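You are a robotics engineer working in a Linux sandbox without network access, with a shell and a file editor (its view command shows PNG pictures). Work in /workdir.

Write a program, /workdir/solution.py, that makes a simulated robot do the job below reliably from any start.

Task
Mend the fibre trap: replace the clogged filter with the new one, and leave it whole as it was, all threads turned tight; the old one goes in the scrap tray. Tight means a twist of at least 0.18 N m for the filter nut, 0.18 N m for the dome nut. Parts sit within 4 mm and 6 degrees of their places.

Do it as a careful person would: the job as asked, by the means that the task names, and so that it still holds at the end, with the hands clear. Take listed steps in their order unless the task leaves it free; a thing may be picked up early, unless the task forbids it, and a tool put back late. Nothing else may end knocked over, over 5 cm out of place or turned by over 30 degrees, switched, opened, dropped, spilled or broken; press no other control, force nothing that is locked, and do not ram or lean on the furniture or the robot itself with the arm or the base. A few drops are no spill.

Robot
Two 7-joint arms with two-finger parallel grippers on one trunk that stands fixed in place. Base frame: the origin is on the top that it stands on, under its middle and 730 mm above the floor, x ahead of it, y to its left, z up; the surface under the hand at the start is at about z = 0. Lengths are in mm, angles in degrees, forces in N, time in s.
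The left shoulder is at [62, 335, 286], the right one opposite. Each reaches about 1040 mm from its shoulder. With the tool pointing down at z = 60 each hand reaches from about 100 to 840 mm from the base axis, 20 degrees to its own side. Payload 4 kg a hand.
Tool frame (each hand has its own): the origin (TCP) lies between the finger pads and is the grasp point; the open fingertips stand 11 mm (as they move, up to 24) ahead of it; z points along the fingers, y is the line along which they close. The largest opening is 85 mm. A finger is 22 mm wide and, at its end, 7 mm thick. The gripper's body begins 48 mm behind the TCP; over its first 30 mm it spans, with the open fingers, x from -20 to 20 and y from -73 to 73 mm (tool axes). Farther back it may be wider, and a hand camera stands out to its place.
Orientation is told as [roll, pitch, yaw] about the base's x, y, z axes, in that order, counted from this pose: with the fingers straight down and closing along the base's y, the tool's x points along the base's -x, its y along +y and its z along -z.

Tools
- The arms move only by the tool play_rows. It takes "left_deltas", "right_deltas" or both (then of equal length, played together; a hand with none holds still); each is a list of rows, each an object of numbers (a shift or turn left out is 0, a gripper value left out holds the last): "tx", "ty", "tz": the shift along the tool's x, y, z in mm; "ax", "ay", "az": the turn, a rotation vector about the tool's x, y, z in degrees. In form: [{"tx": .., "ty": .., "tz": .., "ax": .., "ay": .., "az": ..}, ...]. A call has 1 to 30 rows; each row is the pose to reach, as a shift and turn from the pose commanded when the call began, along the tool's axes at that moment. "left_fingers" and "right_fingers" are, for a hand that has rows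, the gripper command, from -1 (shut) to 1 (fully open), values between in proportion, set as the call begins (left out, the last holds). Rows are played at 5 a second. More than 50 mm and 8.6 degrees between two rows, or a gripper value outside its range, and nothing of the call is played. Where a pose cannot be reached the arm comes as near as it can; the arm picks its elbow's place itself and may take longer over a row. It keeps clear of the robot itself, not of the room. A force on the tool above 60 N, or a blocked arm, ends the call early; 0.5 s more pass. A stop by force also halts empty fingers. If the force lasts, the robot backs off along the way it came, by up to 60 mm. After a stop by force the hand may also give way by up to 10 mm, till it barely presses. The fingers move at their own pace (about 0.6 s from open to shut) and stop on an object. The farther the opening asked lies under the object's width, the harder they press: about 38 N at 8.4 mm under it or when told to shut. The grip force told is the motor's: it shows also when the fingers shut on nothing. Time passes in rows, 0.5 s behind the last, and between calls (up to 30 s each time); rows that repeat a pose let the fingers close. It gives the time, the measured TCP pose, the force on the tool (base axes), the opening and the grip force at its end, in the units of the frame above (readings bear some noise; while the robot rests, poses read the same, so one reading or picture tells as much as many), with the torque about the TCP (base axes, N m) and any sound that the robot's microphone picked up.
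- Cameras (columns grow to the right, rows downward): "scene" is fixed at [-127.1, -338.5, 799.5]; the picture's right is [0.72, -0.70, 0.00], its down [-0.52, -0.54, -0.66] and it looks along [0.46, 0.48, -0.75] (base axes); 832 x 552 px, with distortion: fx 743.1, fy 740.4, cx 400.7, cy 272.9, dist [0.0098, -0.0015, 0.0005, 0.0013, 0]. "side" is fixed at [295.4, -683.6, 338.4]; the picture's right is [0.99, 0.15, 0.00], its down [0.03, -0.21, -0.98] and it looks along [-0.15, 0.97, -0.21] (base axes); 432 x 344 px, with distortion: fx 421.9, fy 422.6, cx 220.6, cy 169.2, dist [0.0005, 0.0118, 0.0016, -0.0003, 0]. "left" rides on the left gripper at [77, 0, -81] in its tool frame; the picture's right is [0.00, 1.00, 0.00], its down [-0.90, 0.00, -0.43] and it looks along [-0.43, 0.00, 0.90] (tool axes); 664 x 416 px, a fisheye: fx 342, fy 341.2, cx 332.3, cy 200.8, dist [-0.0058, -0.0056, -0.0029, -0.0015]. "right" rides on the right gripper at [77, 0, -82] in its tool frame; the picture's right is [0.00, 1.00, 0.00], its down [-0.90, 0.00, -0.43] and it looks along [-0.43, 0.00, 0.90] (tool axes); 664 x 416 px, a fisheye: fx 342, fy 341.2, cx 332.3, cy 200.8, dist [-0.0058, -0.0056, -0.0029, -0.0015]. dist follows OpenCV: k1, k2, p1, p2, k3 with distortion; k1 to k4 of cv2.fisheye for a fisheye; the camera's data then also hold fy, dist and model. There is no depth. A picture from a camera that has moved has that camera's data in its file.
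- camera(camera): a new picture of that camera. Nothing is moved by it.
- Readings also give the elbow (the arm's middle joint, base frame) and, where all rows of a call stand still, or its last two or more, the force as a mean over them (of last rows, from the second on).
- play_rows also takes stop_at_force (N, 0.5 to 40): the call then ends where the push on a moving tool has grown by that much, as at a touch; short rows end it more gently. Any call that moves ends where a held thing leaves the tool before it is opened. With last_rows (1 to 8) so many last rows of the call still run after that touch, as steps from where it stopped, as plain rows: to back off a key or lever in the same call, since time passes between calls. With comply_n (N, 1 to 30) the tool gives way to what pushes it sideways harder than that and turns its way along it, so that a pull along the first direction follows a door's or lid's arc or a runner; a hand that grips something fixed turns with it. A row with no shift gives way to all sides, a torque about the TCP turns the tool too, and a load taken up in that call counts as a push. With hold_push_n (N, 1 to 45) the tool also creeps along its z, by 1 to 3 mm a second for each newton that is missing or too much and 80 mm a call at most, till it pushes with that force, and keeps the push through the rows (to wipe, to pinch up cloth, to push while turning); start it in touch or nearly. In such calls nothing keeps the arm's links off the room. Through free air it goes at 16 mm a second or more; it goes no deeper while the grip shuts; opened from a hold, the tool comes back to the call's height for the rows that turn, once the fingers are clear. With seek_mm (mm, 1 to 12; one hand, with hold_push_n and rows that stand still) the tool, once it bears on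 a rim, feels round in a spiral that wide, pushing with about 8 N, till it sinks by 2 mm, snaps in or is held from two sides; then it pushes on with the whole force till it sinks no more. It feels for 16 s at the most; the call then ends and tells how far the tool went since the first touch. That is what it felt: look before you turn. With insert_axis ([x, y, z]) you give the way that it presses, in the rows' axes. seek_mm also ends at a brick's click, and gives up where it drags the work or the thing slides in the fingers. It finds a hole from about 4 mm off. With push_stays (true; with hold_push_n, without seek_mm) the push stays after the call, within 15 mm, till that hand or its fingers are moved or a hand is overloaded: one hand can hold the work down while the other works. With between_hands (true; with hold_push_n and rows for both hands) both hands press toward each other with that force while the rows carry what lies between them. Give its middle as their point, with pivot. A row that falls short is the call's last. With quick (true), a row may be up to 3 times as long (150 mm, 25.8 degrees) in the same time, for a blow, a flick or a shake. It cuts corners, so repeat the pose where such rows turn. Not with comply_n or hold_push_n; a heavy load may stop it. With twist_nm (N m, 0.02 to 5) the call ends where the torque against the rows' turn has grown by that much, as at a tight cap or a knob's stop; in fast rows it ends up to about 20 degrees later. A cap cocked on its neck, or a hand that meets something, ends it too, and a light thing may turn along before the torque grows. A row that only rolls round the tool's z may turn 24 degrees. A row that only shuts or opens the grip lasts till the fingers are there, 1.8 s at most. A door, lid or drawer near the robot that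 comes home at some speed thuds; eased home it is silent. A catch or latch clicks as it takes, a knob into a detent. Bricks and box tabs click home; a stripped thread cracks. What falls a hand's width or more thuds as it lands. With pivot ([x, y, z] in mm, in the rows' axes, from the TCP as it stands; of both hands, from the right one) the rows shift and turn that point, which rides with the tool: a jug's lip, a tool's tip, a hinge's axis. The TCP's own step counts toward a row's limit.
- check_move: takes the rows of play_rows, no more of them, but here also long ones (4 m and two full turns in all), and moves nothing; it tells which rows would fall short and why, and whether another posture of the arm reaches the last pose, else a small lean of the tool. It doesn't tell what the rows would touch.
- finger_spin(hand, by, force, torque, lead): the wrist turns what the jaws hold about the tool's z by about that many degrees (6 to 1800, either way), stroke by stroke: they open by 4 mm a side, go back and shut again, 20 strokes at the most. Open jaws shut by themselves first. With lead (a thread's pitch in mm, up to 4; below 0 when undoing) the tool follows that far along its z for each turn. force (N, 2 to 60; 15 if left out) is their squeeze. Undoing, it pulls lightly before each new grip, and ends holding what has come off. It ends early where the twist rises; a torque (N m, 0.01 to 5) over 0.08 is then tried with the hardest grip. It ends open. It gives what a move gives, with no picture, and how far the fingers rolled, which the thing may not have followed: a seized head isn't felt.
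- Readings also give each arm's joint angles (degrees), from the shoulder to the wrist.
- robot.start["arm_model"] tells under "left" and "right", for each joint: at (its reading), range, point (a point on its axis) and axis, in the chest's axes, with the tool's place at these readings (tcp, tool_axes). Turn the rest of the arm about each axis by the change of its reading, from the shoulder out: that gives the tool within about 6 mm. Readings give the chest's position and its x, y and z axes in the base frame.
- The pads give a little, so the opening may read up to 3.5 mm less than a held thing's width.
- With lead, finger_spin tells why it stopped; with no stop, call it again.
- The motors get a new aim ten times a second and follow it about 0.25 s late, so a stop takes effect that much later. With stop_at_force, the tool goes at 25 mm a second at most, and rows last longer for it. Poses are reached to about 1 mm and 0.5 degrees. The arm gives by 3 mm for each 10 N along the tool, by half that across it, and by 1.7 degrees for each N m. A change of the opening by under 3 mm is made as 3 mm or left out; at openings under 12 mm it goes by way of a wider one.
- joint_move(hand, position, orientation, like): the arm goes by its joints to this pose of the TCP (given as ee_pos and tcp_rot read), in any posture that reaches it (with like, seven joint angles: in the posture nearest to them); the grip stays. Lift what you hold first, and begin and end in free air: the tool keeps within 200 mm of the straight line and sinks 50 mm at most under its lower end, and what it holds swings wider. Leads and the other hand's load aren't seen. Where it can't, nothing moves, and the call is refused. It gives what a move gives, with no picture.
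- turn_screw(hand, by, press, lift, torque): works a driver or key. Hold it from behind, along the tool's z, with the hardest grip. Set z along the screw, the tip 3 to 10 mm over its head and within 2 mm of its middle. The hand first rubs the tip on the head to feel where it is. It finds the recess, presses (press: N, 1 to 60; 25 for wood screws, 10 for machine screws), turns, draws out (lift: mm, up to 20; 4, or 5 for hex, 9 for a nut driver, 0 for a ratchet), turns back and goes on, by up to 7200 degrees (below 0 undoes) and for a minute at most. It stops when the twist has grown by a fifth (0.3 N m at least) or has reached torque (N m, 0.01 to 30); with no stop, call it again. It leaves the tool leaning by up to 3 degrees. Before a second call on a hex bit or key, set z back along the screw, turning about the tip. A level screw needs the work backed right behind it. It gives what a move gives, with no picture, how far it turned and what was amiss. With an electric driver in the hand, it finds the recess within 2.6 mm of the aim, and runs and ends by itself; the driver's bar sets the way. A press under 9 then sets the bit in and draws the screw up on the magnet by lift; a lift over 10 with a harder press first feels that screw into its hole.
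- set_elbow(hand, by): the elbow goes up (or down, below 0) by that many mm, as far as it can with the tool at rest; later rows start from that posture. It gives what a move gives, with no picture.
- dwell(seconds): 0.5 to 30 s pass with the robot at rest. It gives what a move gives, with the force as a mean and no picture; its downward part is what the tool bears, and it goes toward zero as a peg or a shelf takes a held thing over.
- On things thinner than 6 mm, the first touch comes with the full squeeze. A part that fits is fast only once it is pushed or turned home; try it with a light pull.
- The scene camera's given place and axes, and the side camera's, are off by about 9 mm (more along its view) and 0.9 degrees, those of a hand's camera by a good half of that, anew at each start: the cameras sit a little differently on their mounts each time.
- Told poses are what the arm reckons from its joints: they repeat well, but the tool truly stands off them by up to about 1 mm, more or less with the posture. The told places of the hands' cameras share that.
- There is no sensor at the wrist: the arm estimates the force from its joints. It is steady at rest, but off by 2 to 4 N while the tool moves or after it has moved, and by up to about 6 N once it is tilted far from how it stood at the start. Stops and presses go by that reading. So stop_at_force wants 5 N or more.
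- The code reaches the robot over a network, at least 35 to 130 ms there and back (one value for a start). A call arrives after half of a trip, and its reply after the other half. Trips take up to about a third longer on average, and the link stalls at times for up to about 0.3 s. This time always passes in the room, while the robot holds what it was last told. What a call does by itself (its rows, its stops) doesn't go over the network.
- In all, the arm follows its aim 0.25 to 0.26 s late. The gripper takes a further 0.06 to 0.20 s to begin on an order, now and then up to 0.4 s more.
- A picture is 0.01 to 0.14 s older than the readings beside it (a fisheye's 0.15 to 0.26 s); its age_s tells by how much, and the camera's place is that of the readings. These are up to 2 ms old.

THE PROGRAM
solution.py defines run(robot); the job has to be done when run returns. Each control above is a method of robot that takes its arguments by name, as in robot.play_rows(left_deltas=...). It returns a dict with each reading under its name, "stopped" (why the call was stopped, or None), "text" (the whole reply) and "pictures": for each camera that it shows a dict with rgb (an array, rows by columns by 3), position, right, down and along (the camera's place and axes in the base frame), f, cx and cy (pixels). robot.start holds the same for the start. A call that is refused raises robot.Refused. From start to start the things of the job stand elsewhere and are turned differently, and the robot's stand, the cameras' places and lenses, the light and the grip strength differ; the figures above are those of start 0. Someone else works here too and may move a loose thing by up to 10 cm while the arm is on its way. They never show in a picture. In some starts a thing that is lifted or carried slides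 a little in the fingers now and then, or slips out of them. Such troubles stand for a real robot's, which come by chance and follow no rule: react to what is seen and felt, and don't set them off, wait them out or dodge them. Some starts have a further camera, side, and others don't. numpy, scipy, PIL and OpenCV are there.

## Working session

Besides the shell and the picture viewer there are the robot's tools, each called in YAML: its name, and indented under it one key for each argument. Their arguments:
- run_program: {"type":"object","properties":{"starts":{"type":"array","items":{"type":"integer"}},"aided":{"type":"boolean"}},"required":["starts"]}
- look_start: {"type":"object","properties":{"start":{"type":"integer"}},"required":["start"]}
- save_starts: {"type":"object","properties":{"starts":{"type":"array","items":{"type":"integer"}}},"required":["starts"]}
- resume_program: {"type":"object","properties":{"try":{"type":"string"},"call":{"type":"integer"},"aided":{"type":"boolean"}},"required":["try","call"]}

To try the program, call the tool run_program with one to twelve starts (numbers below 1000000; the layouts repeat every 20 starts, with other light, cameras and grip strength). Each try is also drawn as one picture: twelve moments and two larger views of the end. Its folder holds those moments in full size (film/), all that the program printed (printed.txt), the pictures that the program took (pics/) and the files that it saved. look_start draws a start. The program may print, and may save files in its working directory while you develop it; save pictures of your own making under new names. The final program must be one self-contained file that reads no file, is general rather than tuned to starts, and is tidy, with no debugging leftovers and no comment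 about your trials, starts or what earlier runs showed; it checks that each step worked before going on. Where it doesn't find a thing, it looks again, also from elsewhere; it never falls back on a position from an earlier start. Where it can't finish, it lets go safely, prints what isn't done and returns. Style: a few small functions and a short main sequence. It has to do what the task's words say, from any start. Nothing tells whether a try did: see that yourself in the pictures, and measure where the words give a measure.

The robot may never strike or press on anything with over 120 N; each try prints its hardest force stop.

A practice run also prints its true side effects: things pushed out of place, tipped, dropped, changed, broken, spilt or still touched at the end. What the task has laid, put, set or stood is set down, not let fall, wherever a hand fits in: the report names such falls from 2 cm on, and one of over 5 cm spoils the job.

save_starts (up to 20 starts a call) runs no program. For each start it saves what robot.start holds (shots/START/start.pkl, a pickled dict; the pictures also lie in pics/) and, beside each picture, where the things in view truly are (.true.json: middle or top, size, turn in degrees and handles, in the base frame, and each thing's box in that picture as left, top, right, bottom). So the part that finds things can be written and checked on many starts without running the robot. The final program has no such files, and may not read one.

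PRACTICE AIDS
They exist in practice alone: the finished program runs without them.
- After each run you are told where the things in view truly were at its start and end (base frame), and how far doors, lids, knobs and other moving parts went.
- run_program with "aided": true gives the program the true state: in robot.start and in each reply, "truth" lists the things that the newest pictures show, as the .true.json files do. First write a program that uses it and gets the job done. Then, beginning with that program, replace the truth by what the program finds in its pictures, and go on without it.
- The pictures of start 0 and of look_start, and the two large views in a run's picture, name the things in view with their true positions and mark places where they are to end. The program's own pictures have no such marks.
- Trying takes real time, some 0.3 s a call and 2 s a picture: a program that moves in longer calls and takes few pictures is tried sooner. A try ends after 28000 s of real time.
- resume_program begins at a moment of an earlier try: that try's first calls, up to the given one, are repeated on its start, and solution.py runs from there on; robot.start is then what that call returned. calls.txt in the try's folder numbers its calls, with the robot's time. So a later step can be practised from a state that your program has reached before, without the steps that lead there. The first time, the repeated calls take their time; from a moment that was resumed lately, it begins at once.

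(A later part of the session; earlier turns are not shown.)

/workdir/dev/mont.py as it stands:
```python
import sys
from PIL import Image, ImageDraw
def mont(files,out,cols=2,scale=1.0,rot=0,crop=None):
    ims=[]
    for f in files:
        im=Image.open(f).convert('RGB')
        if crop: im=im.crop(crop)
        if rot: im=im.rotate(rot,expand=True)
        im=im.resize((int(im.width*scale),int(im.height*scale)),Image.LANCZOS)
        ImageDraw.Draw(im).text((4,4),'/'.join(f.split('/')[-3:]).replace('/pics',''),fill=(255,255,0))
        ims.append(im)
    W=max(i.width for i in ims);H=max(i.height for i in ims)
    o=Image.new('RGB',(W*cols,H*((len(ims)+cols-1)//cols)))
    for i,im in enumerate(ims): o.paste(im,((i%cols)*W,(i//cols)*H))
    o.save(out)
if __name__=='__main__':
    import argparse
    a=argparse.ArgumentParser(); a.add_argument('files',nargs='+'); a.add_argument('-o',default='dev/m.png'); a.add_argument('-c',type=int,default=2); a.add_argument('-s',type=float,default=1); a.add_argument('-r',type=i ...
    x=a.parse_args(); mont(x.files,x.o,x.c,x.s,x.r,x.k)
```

View /workdir/dev/m.png

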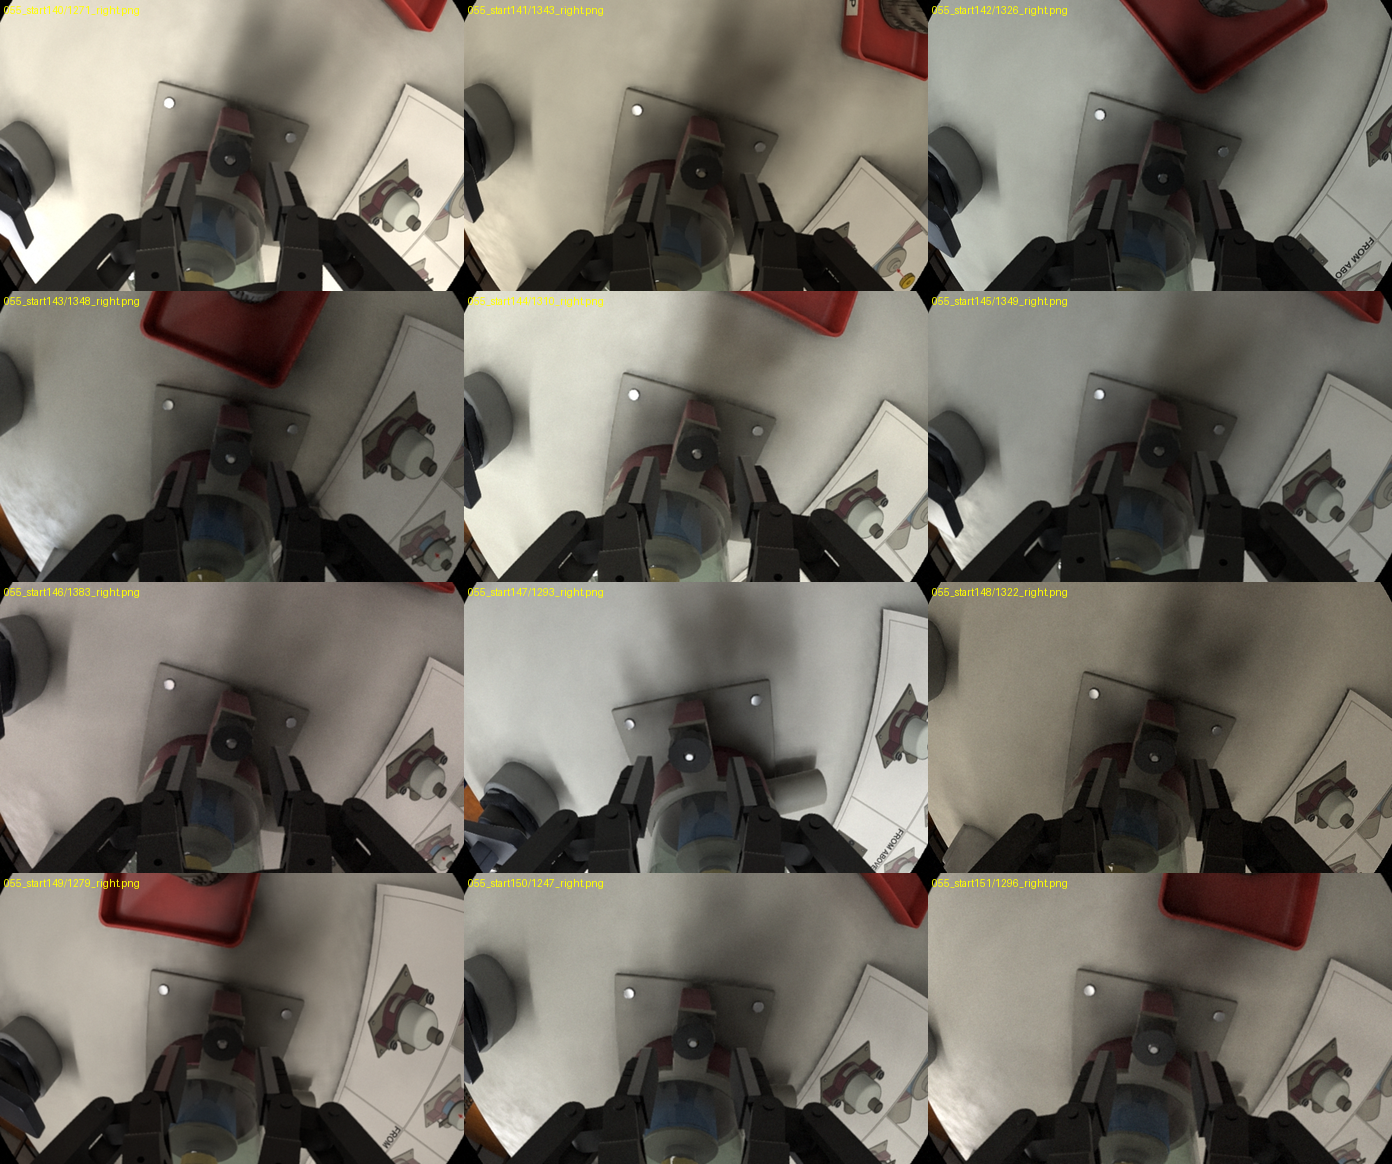

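View /workdir/dev/m1.png

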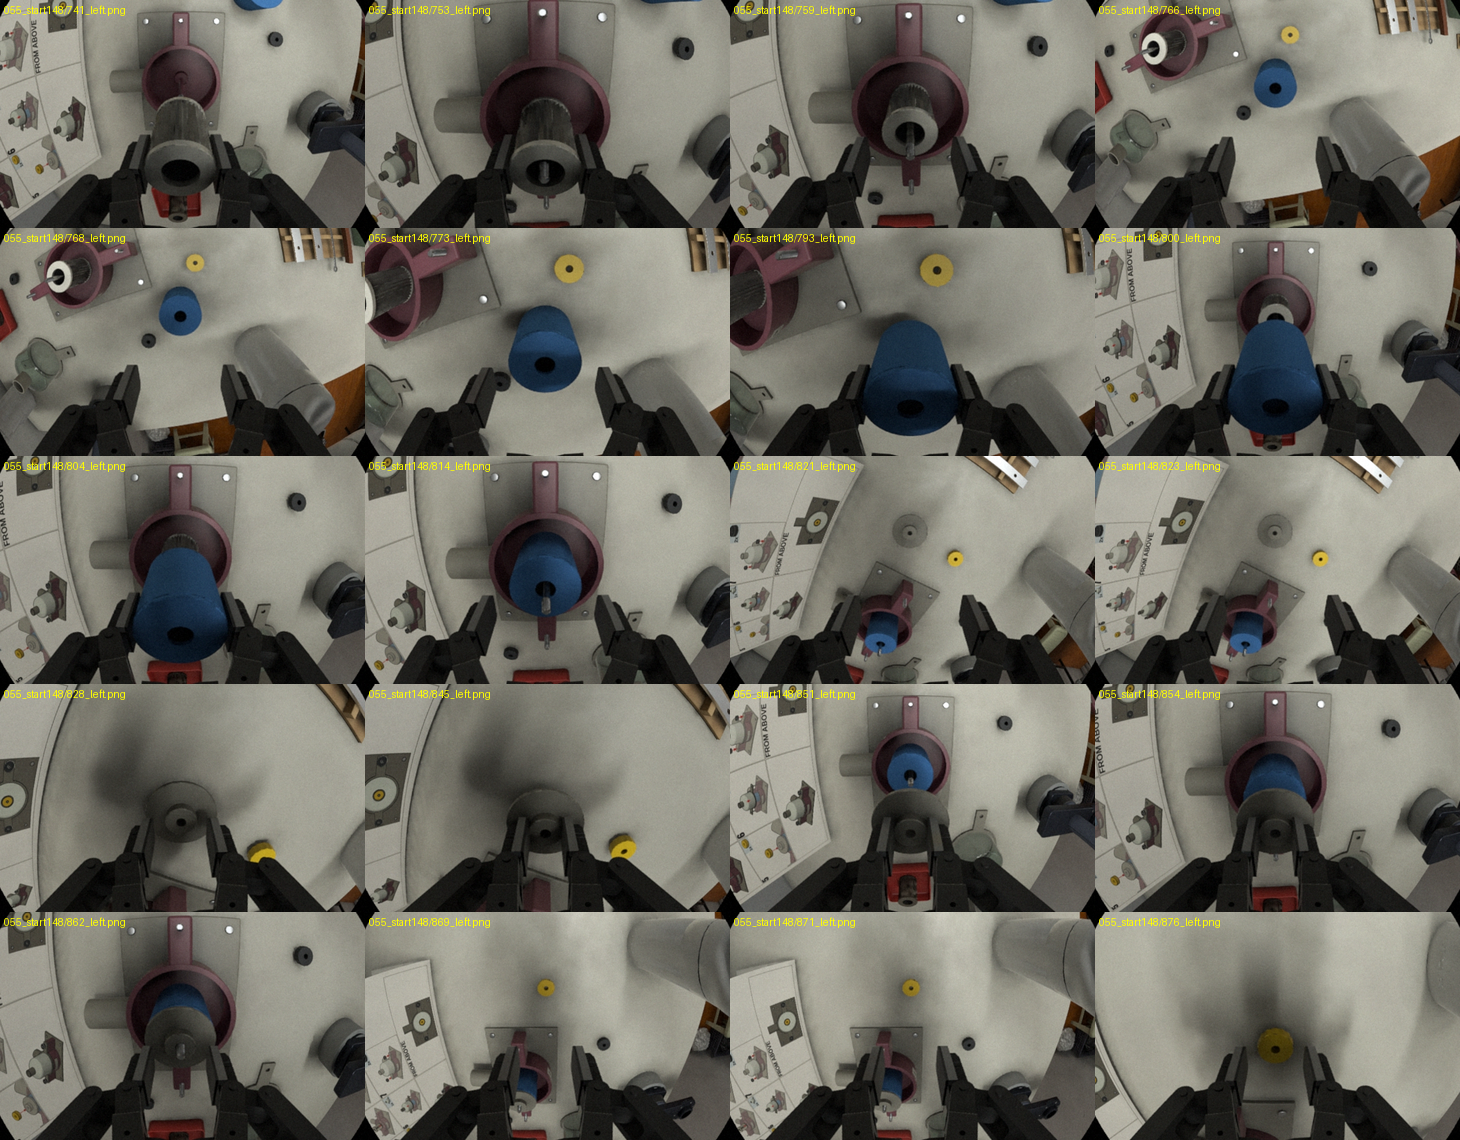

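```bash
cd /workdir && p(){ ls runs/055_start$1/pics/*.png | sort -V | sed -n "$2p"; }; for s in 140 141 143 144 145 147 151; do echo $s $(ls runs/055_start$s/pics/*.png | wc -l); done; python3 dev/mont.py $(p 144 84,99) $(p 147 84,99) -o dev/m.png -c 6 -s 0.38; python3 dev/mont.py $(p 141 62,79) $(p 151 90,107) -o dev/m1.png -c 6 -s 0.38
```

```text
140 112
141 123
143 124
144 115
145 119
147 116
151 116
```

View /workdir/dev/m.png

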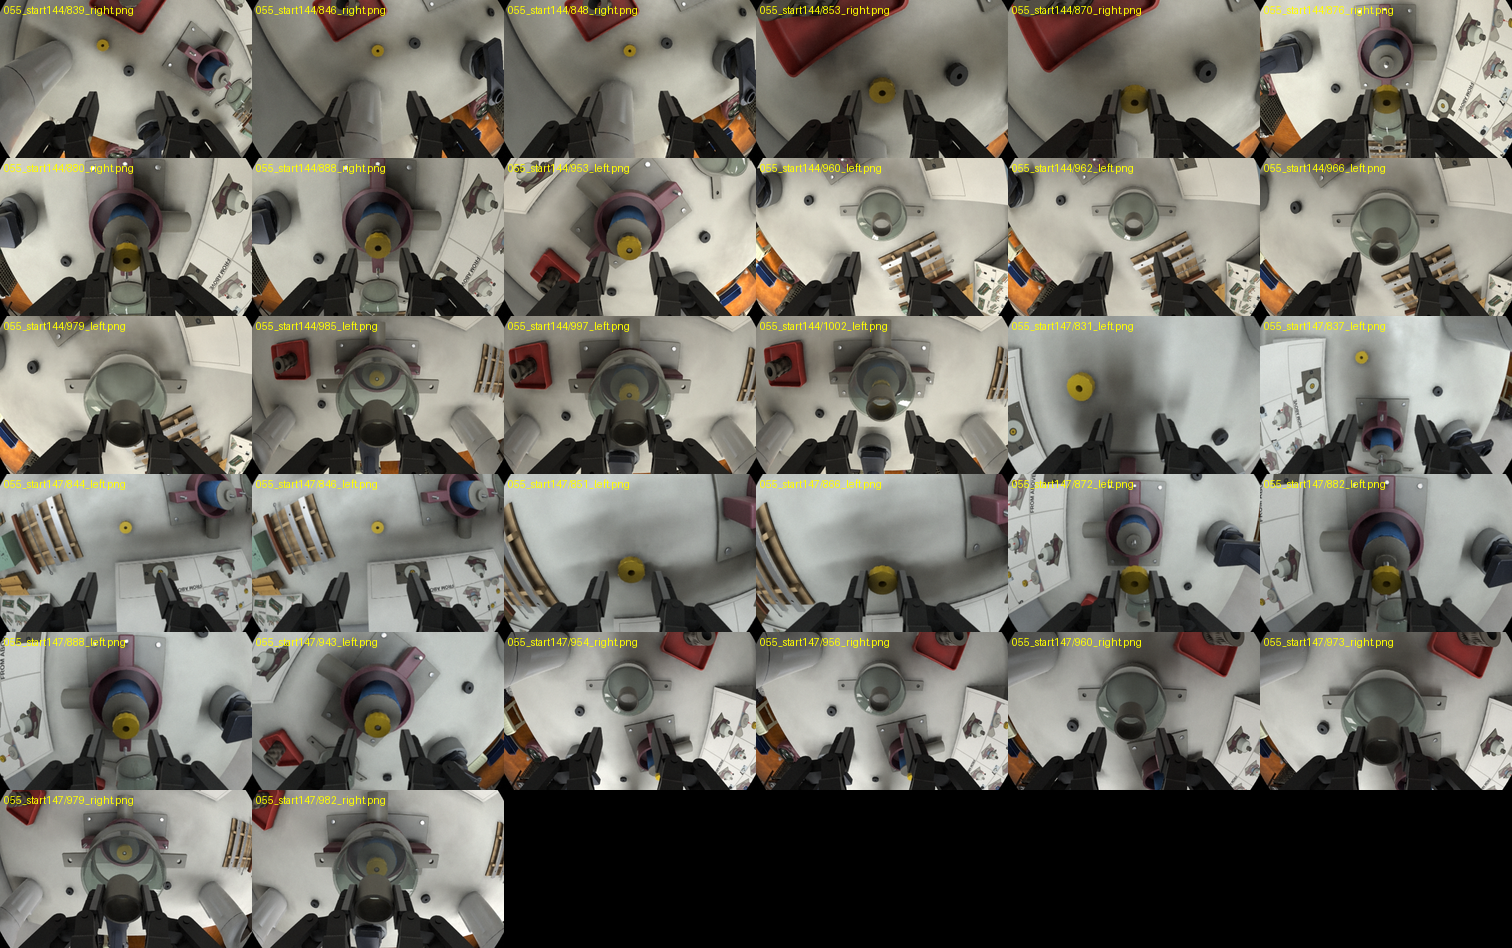

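View /workdir/dev/m1.png

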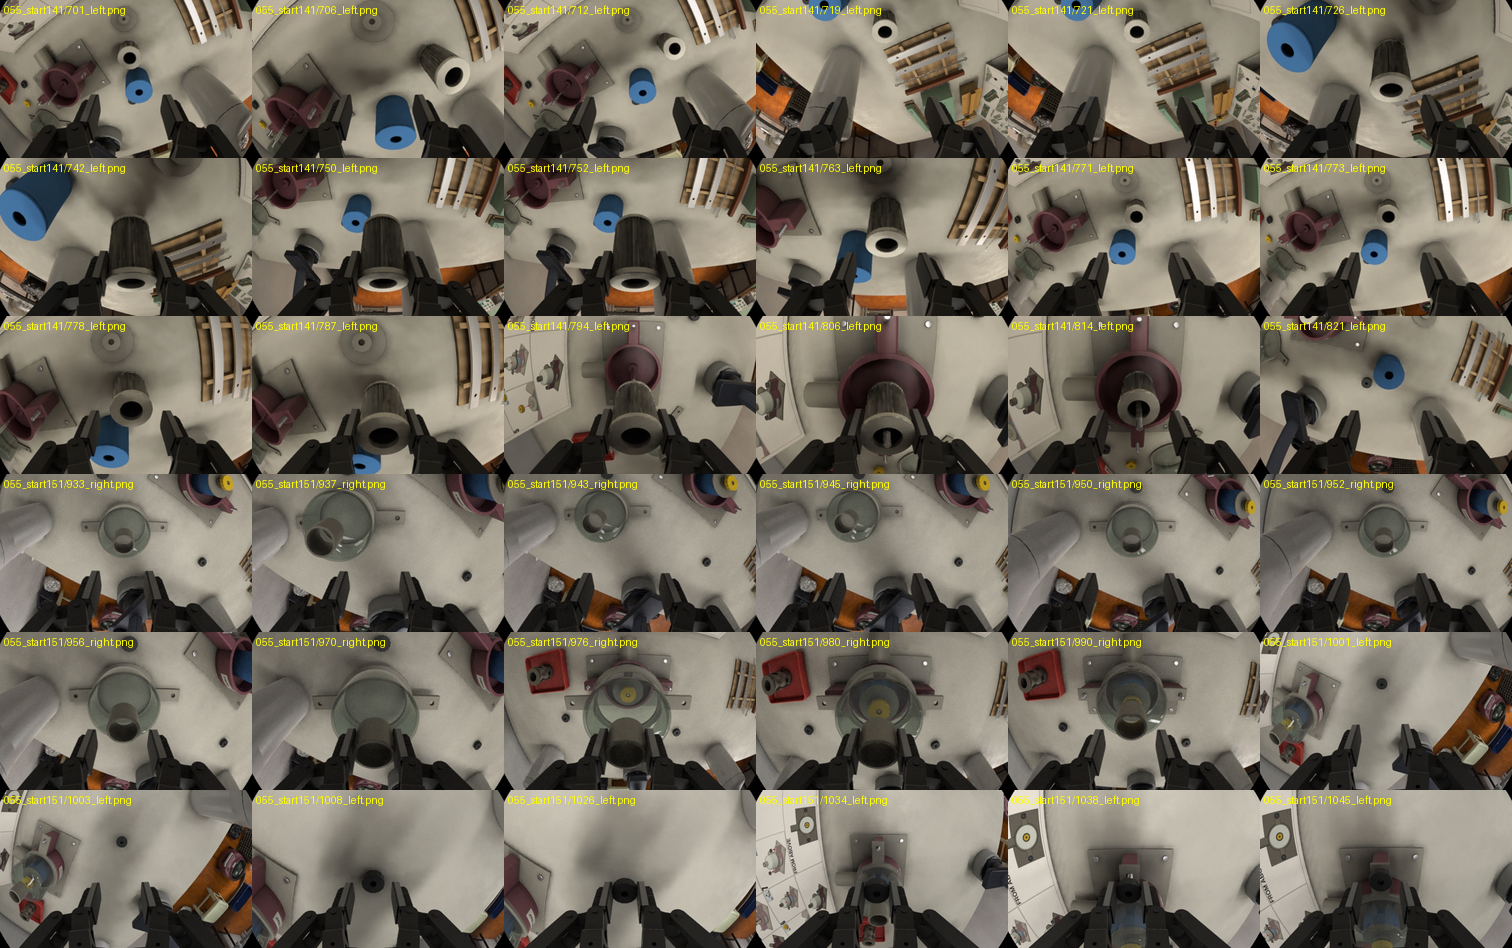

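```bash
cd /workdir && p(){ ls runs/055_start$1/pics/*.png | sort -V | sed -n "$2p"; }; python3 dev/mont.py $(p 140 22,57) -o dev/m.png -c 6 -s 0.38; python3 dev/mont.py $(p 145 22,57) -o dev/m1.png -c 6 -s 0.38; python3 dev/mont.py $(p 143 71,124) -o dev/m2.png -c 7 -s 0.33
```

```text
(no output)
```

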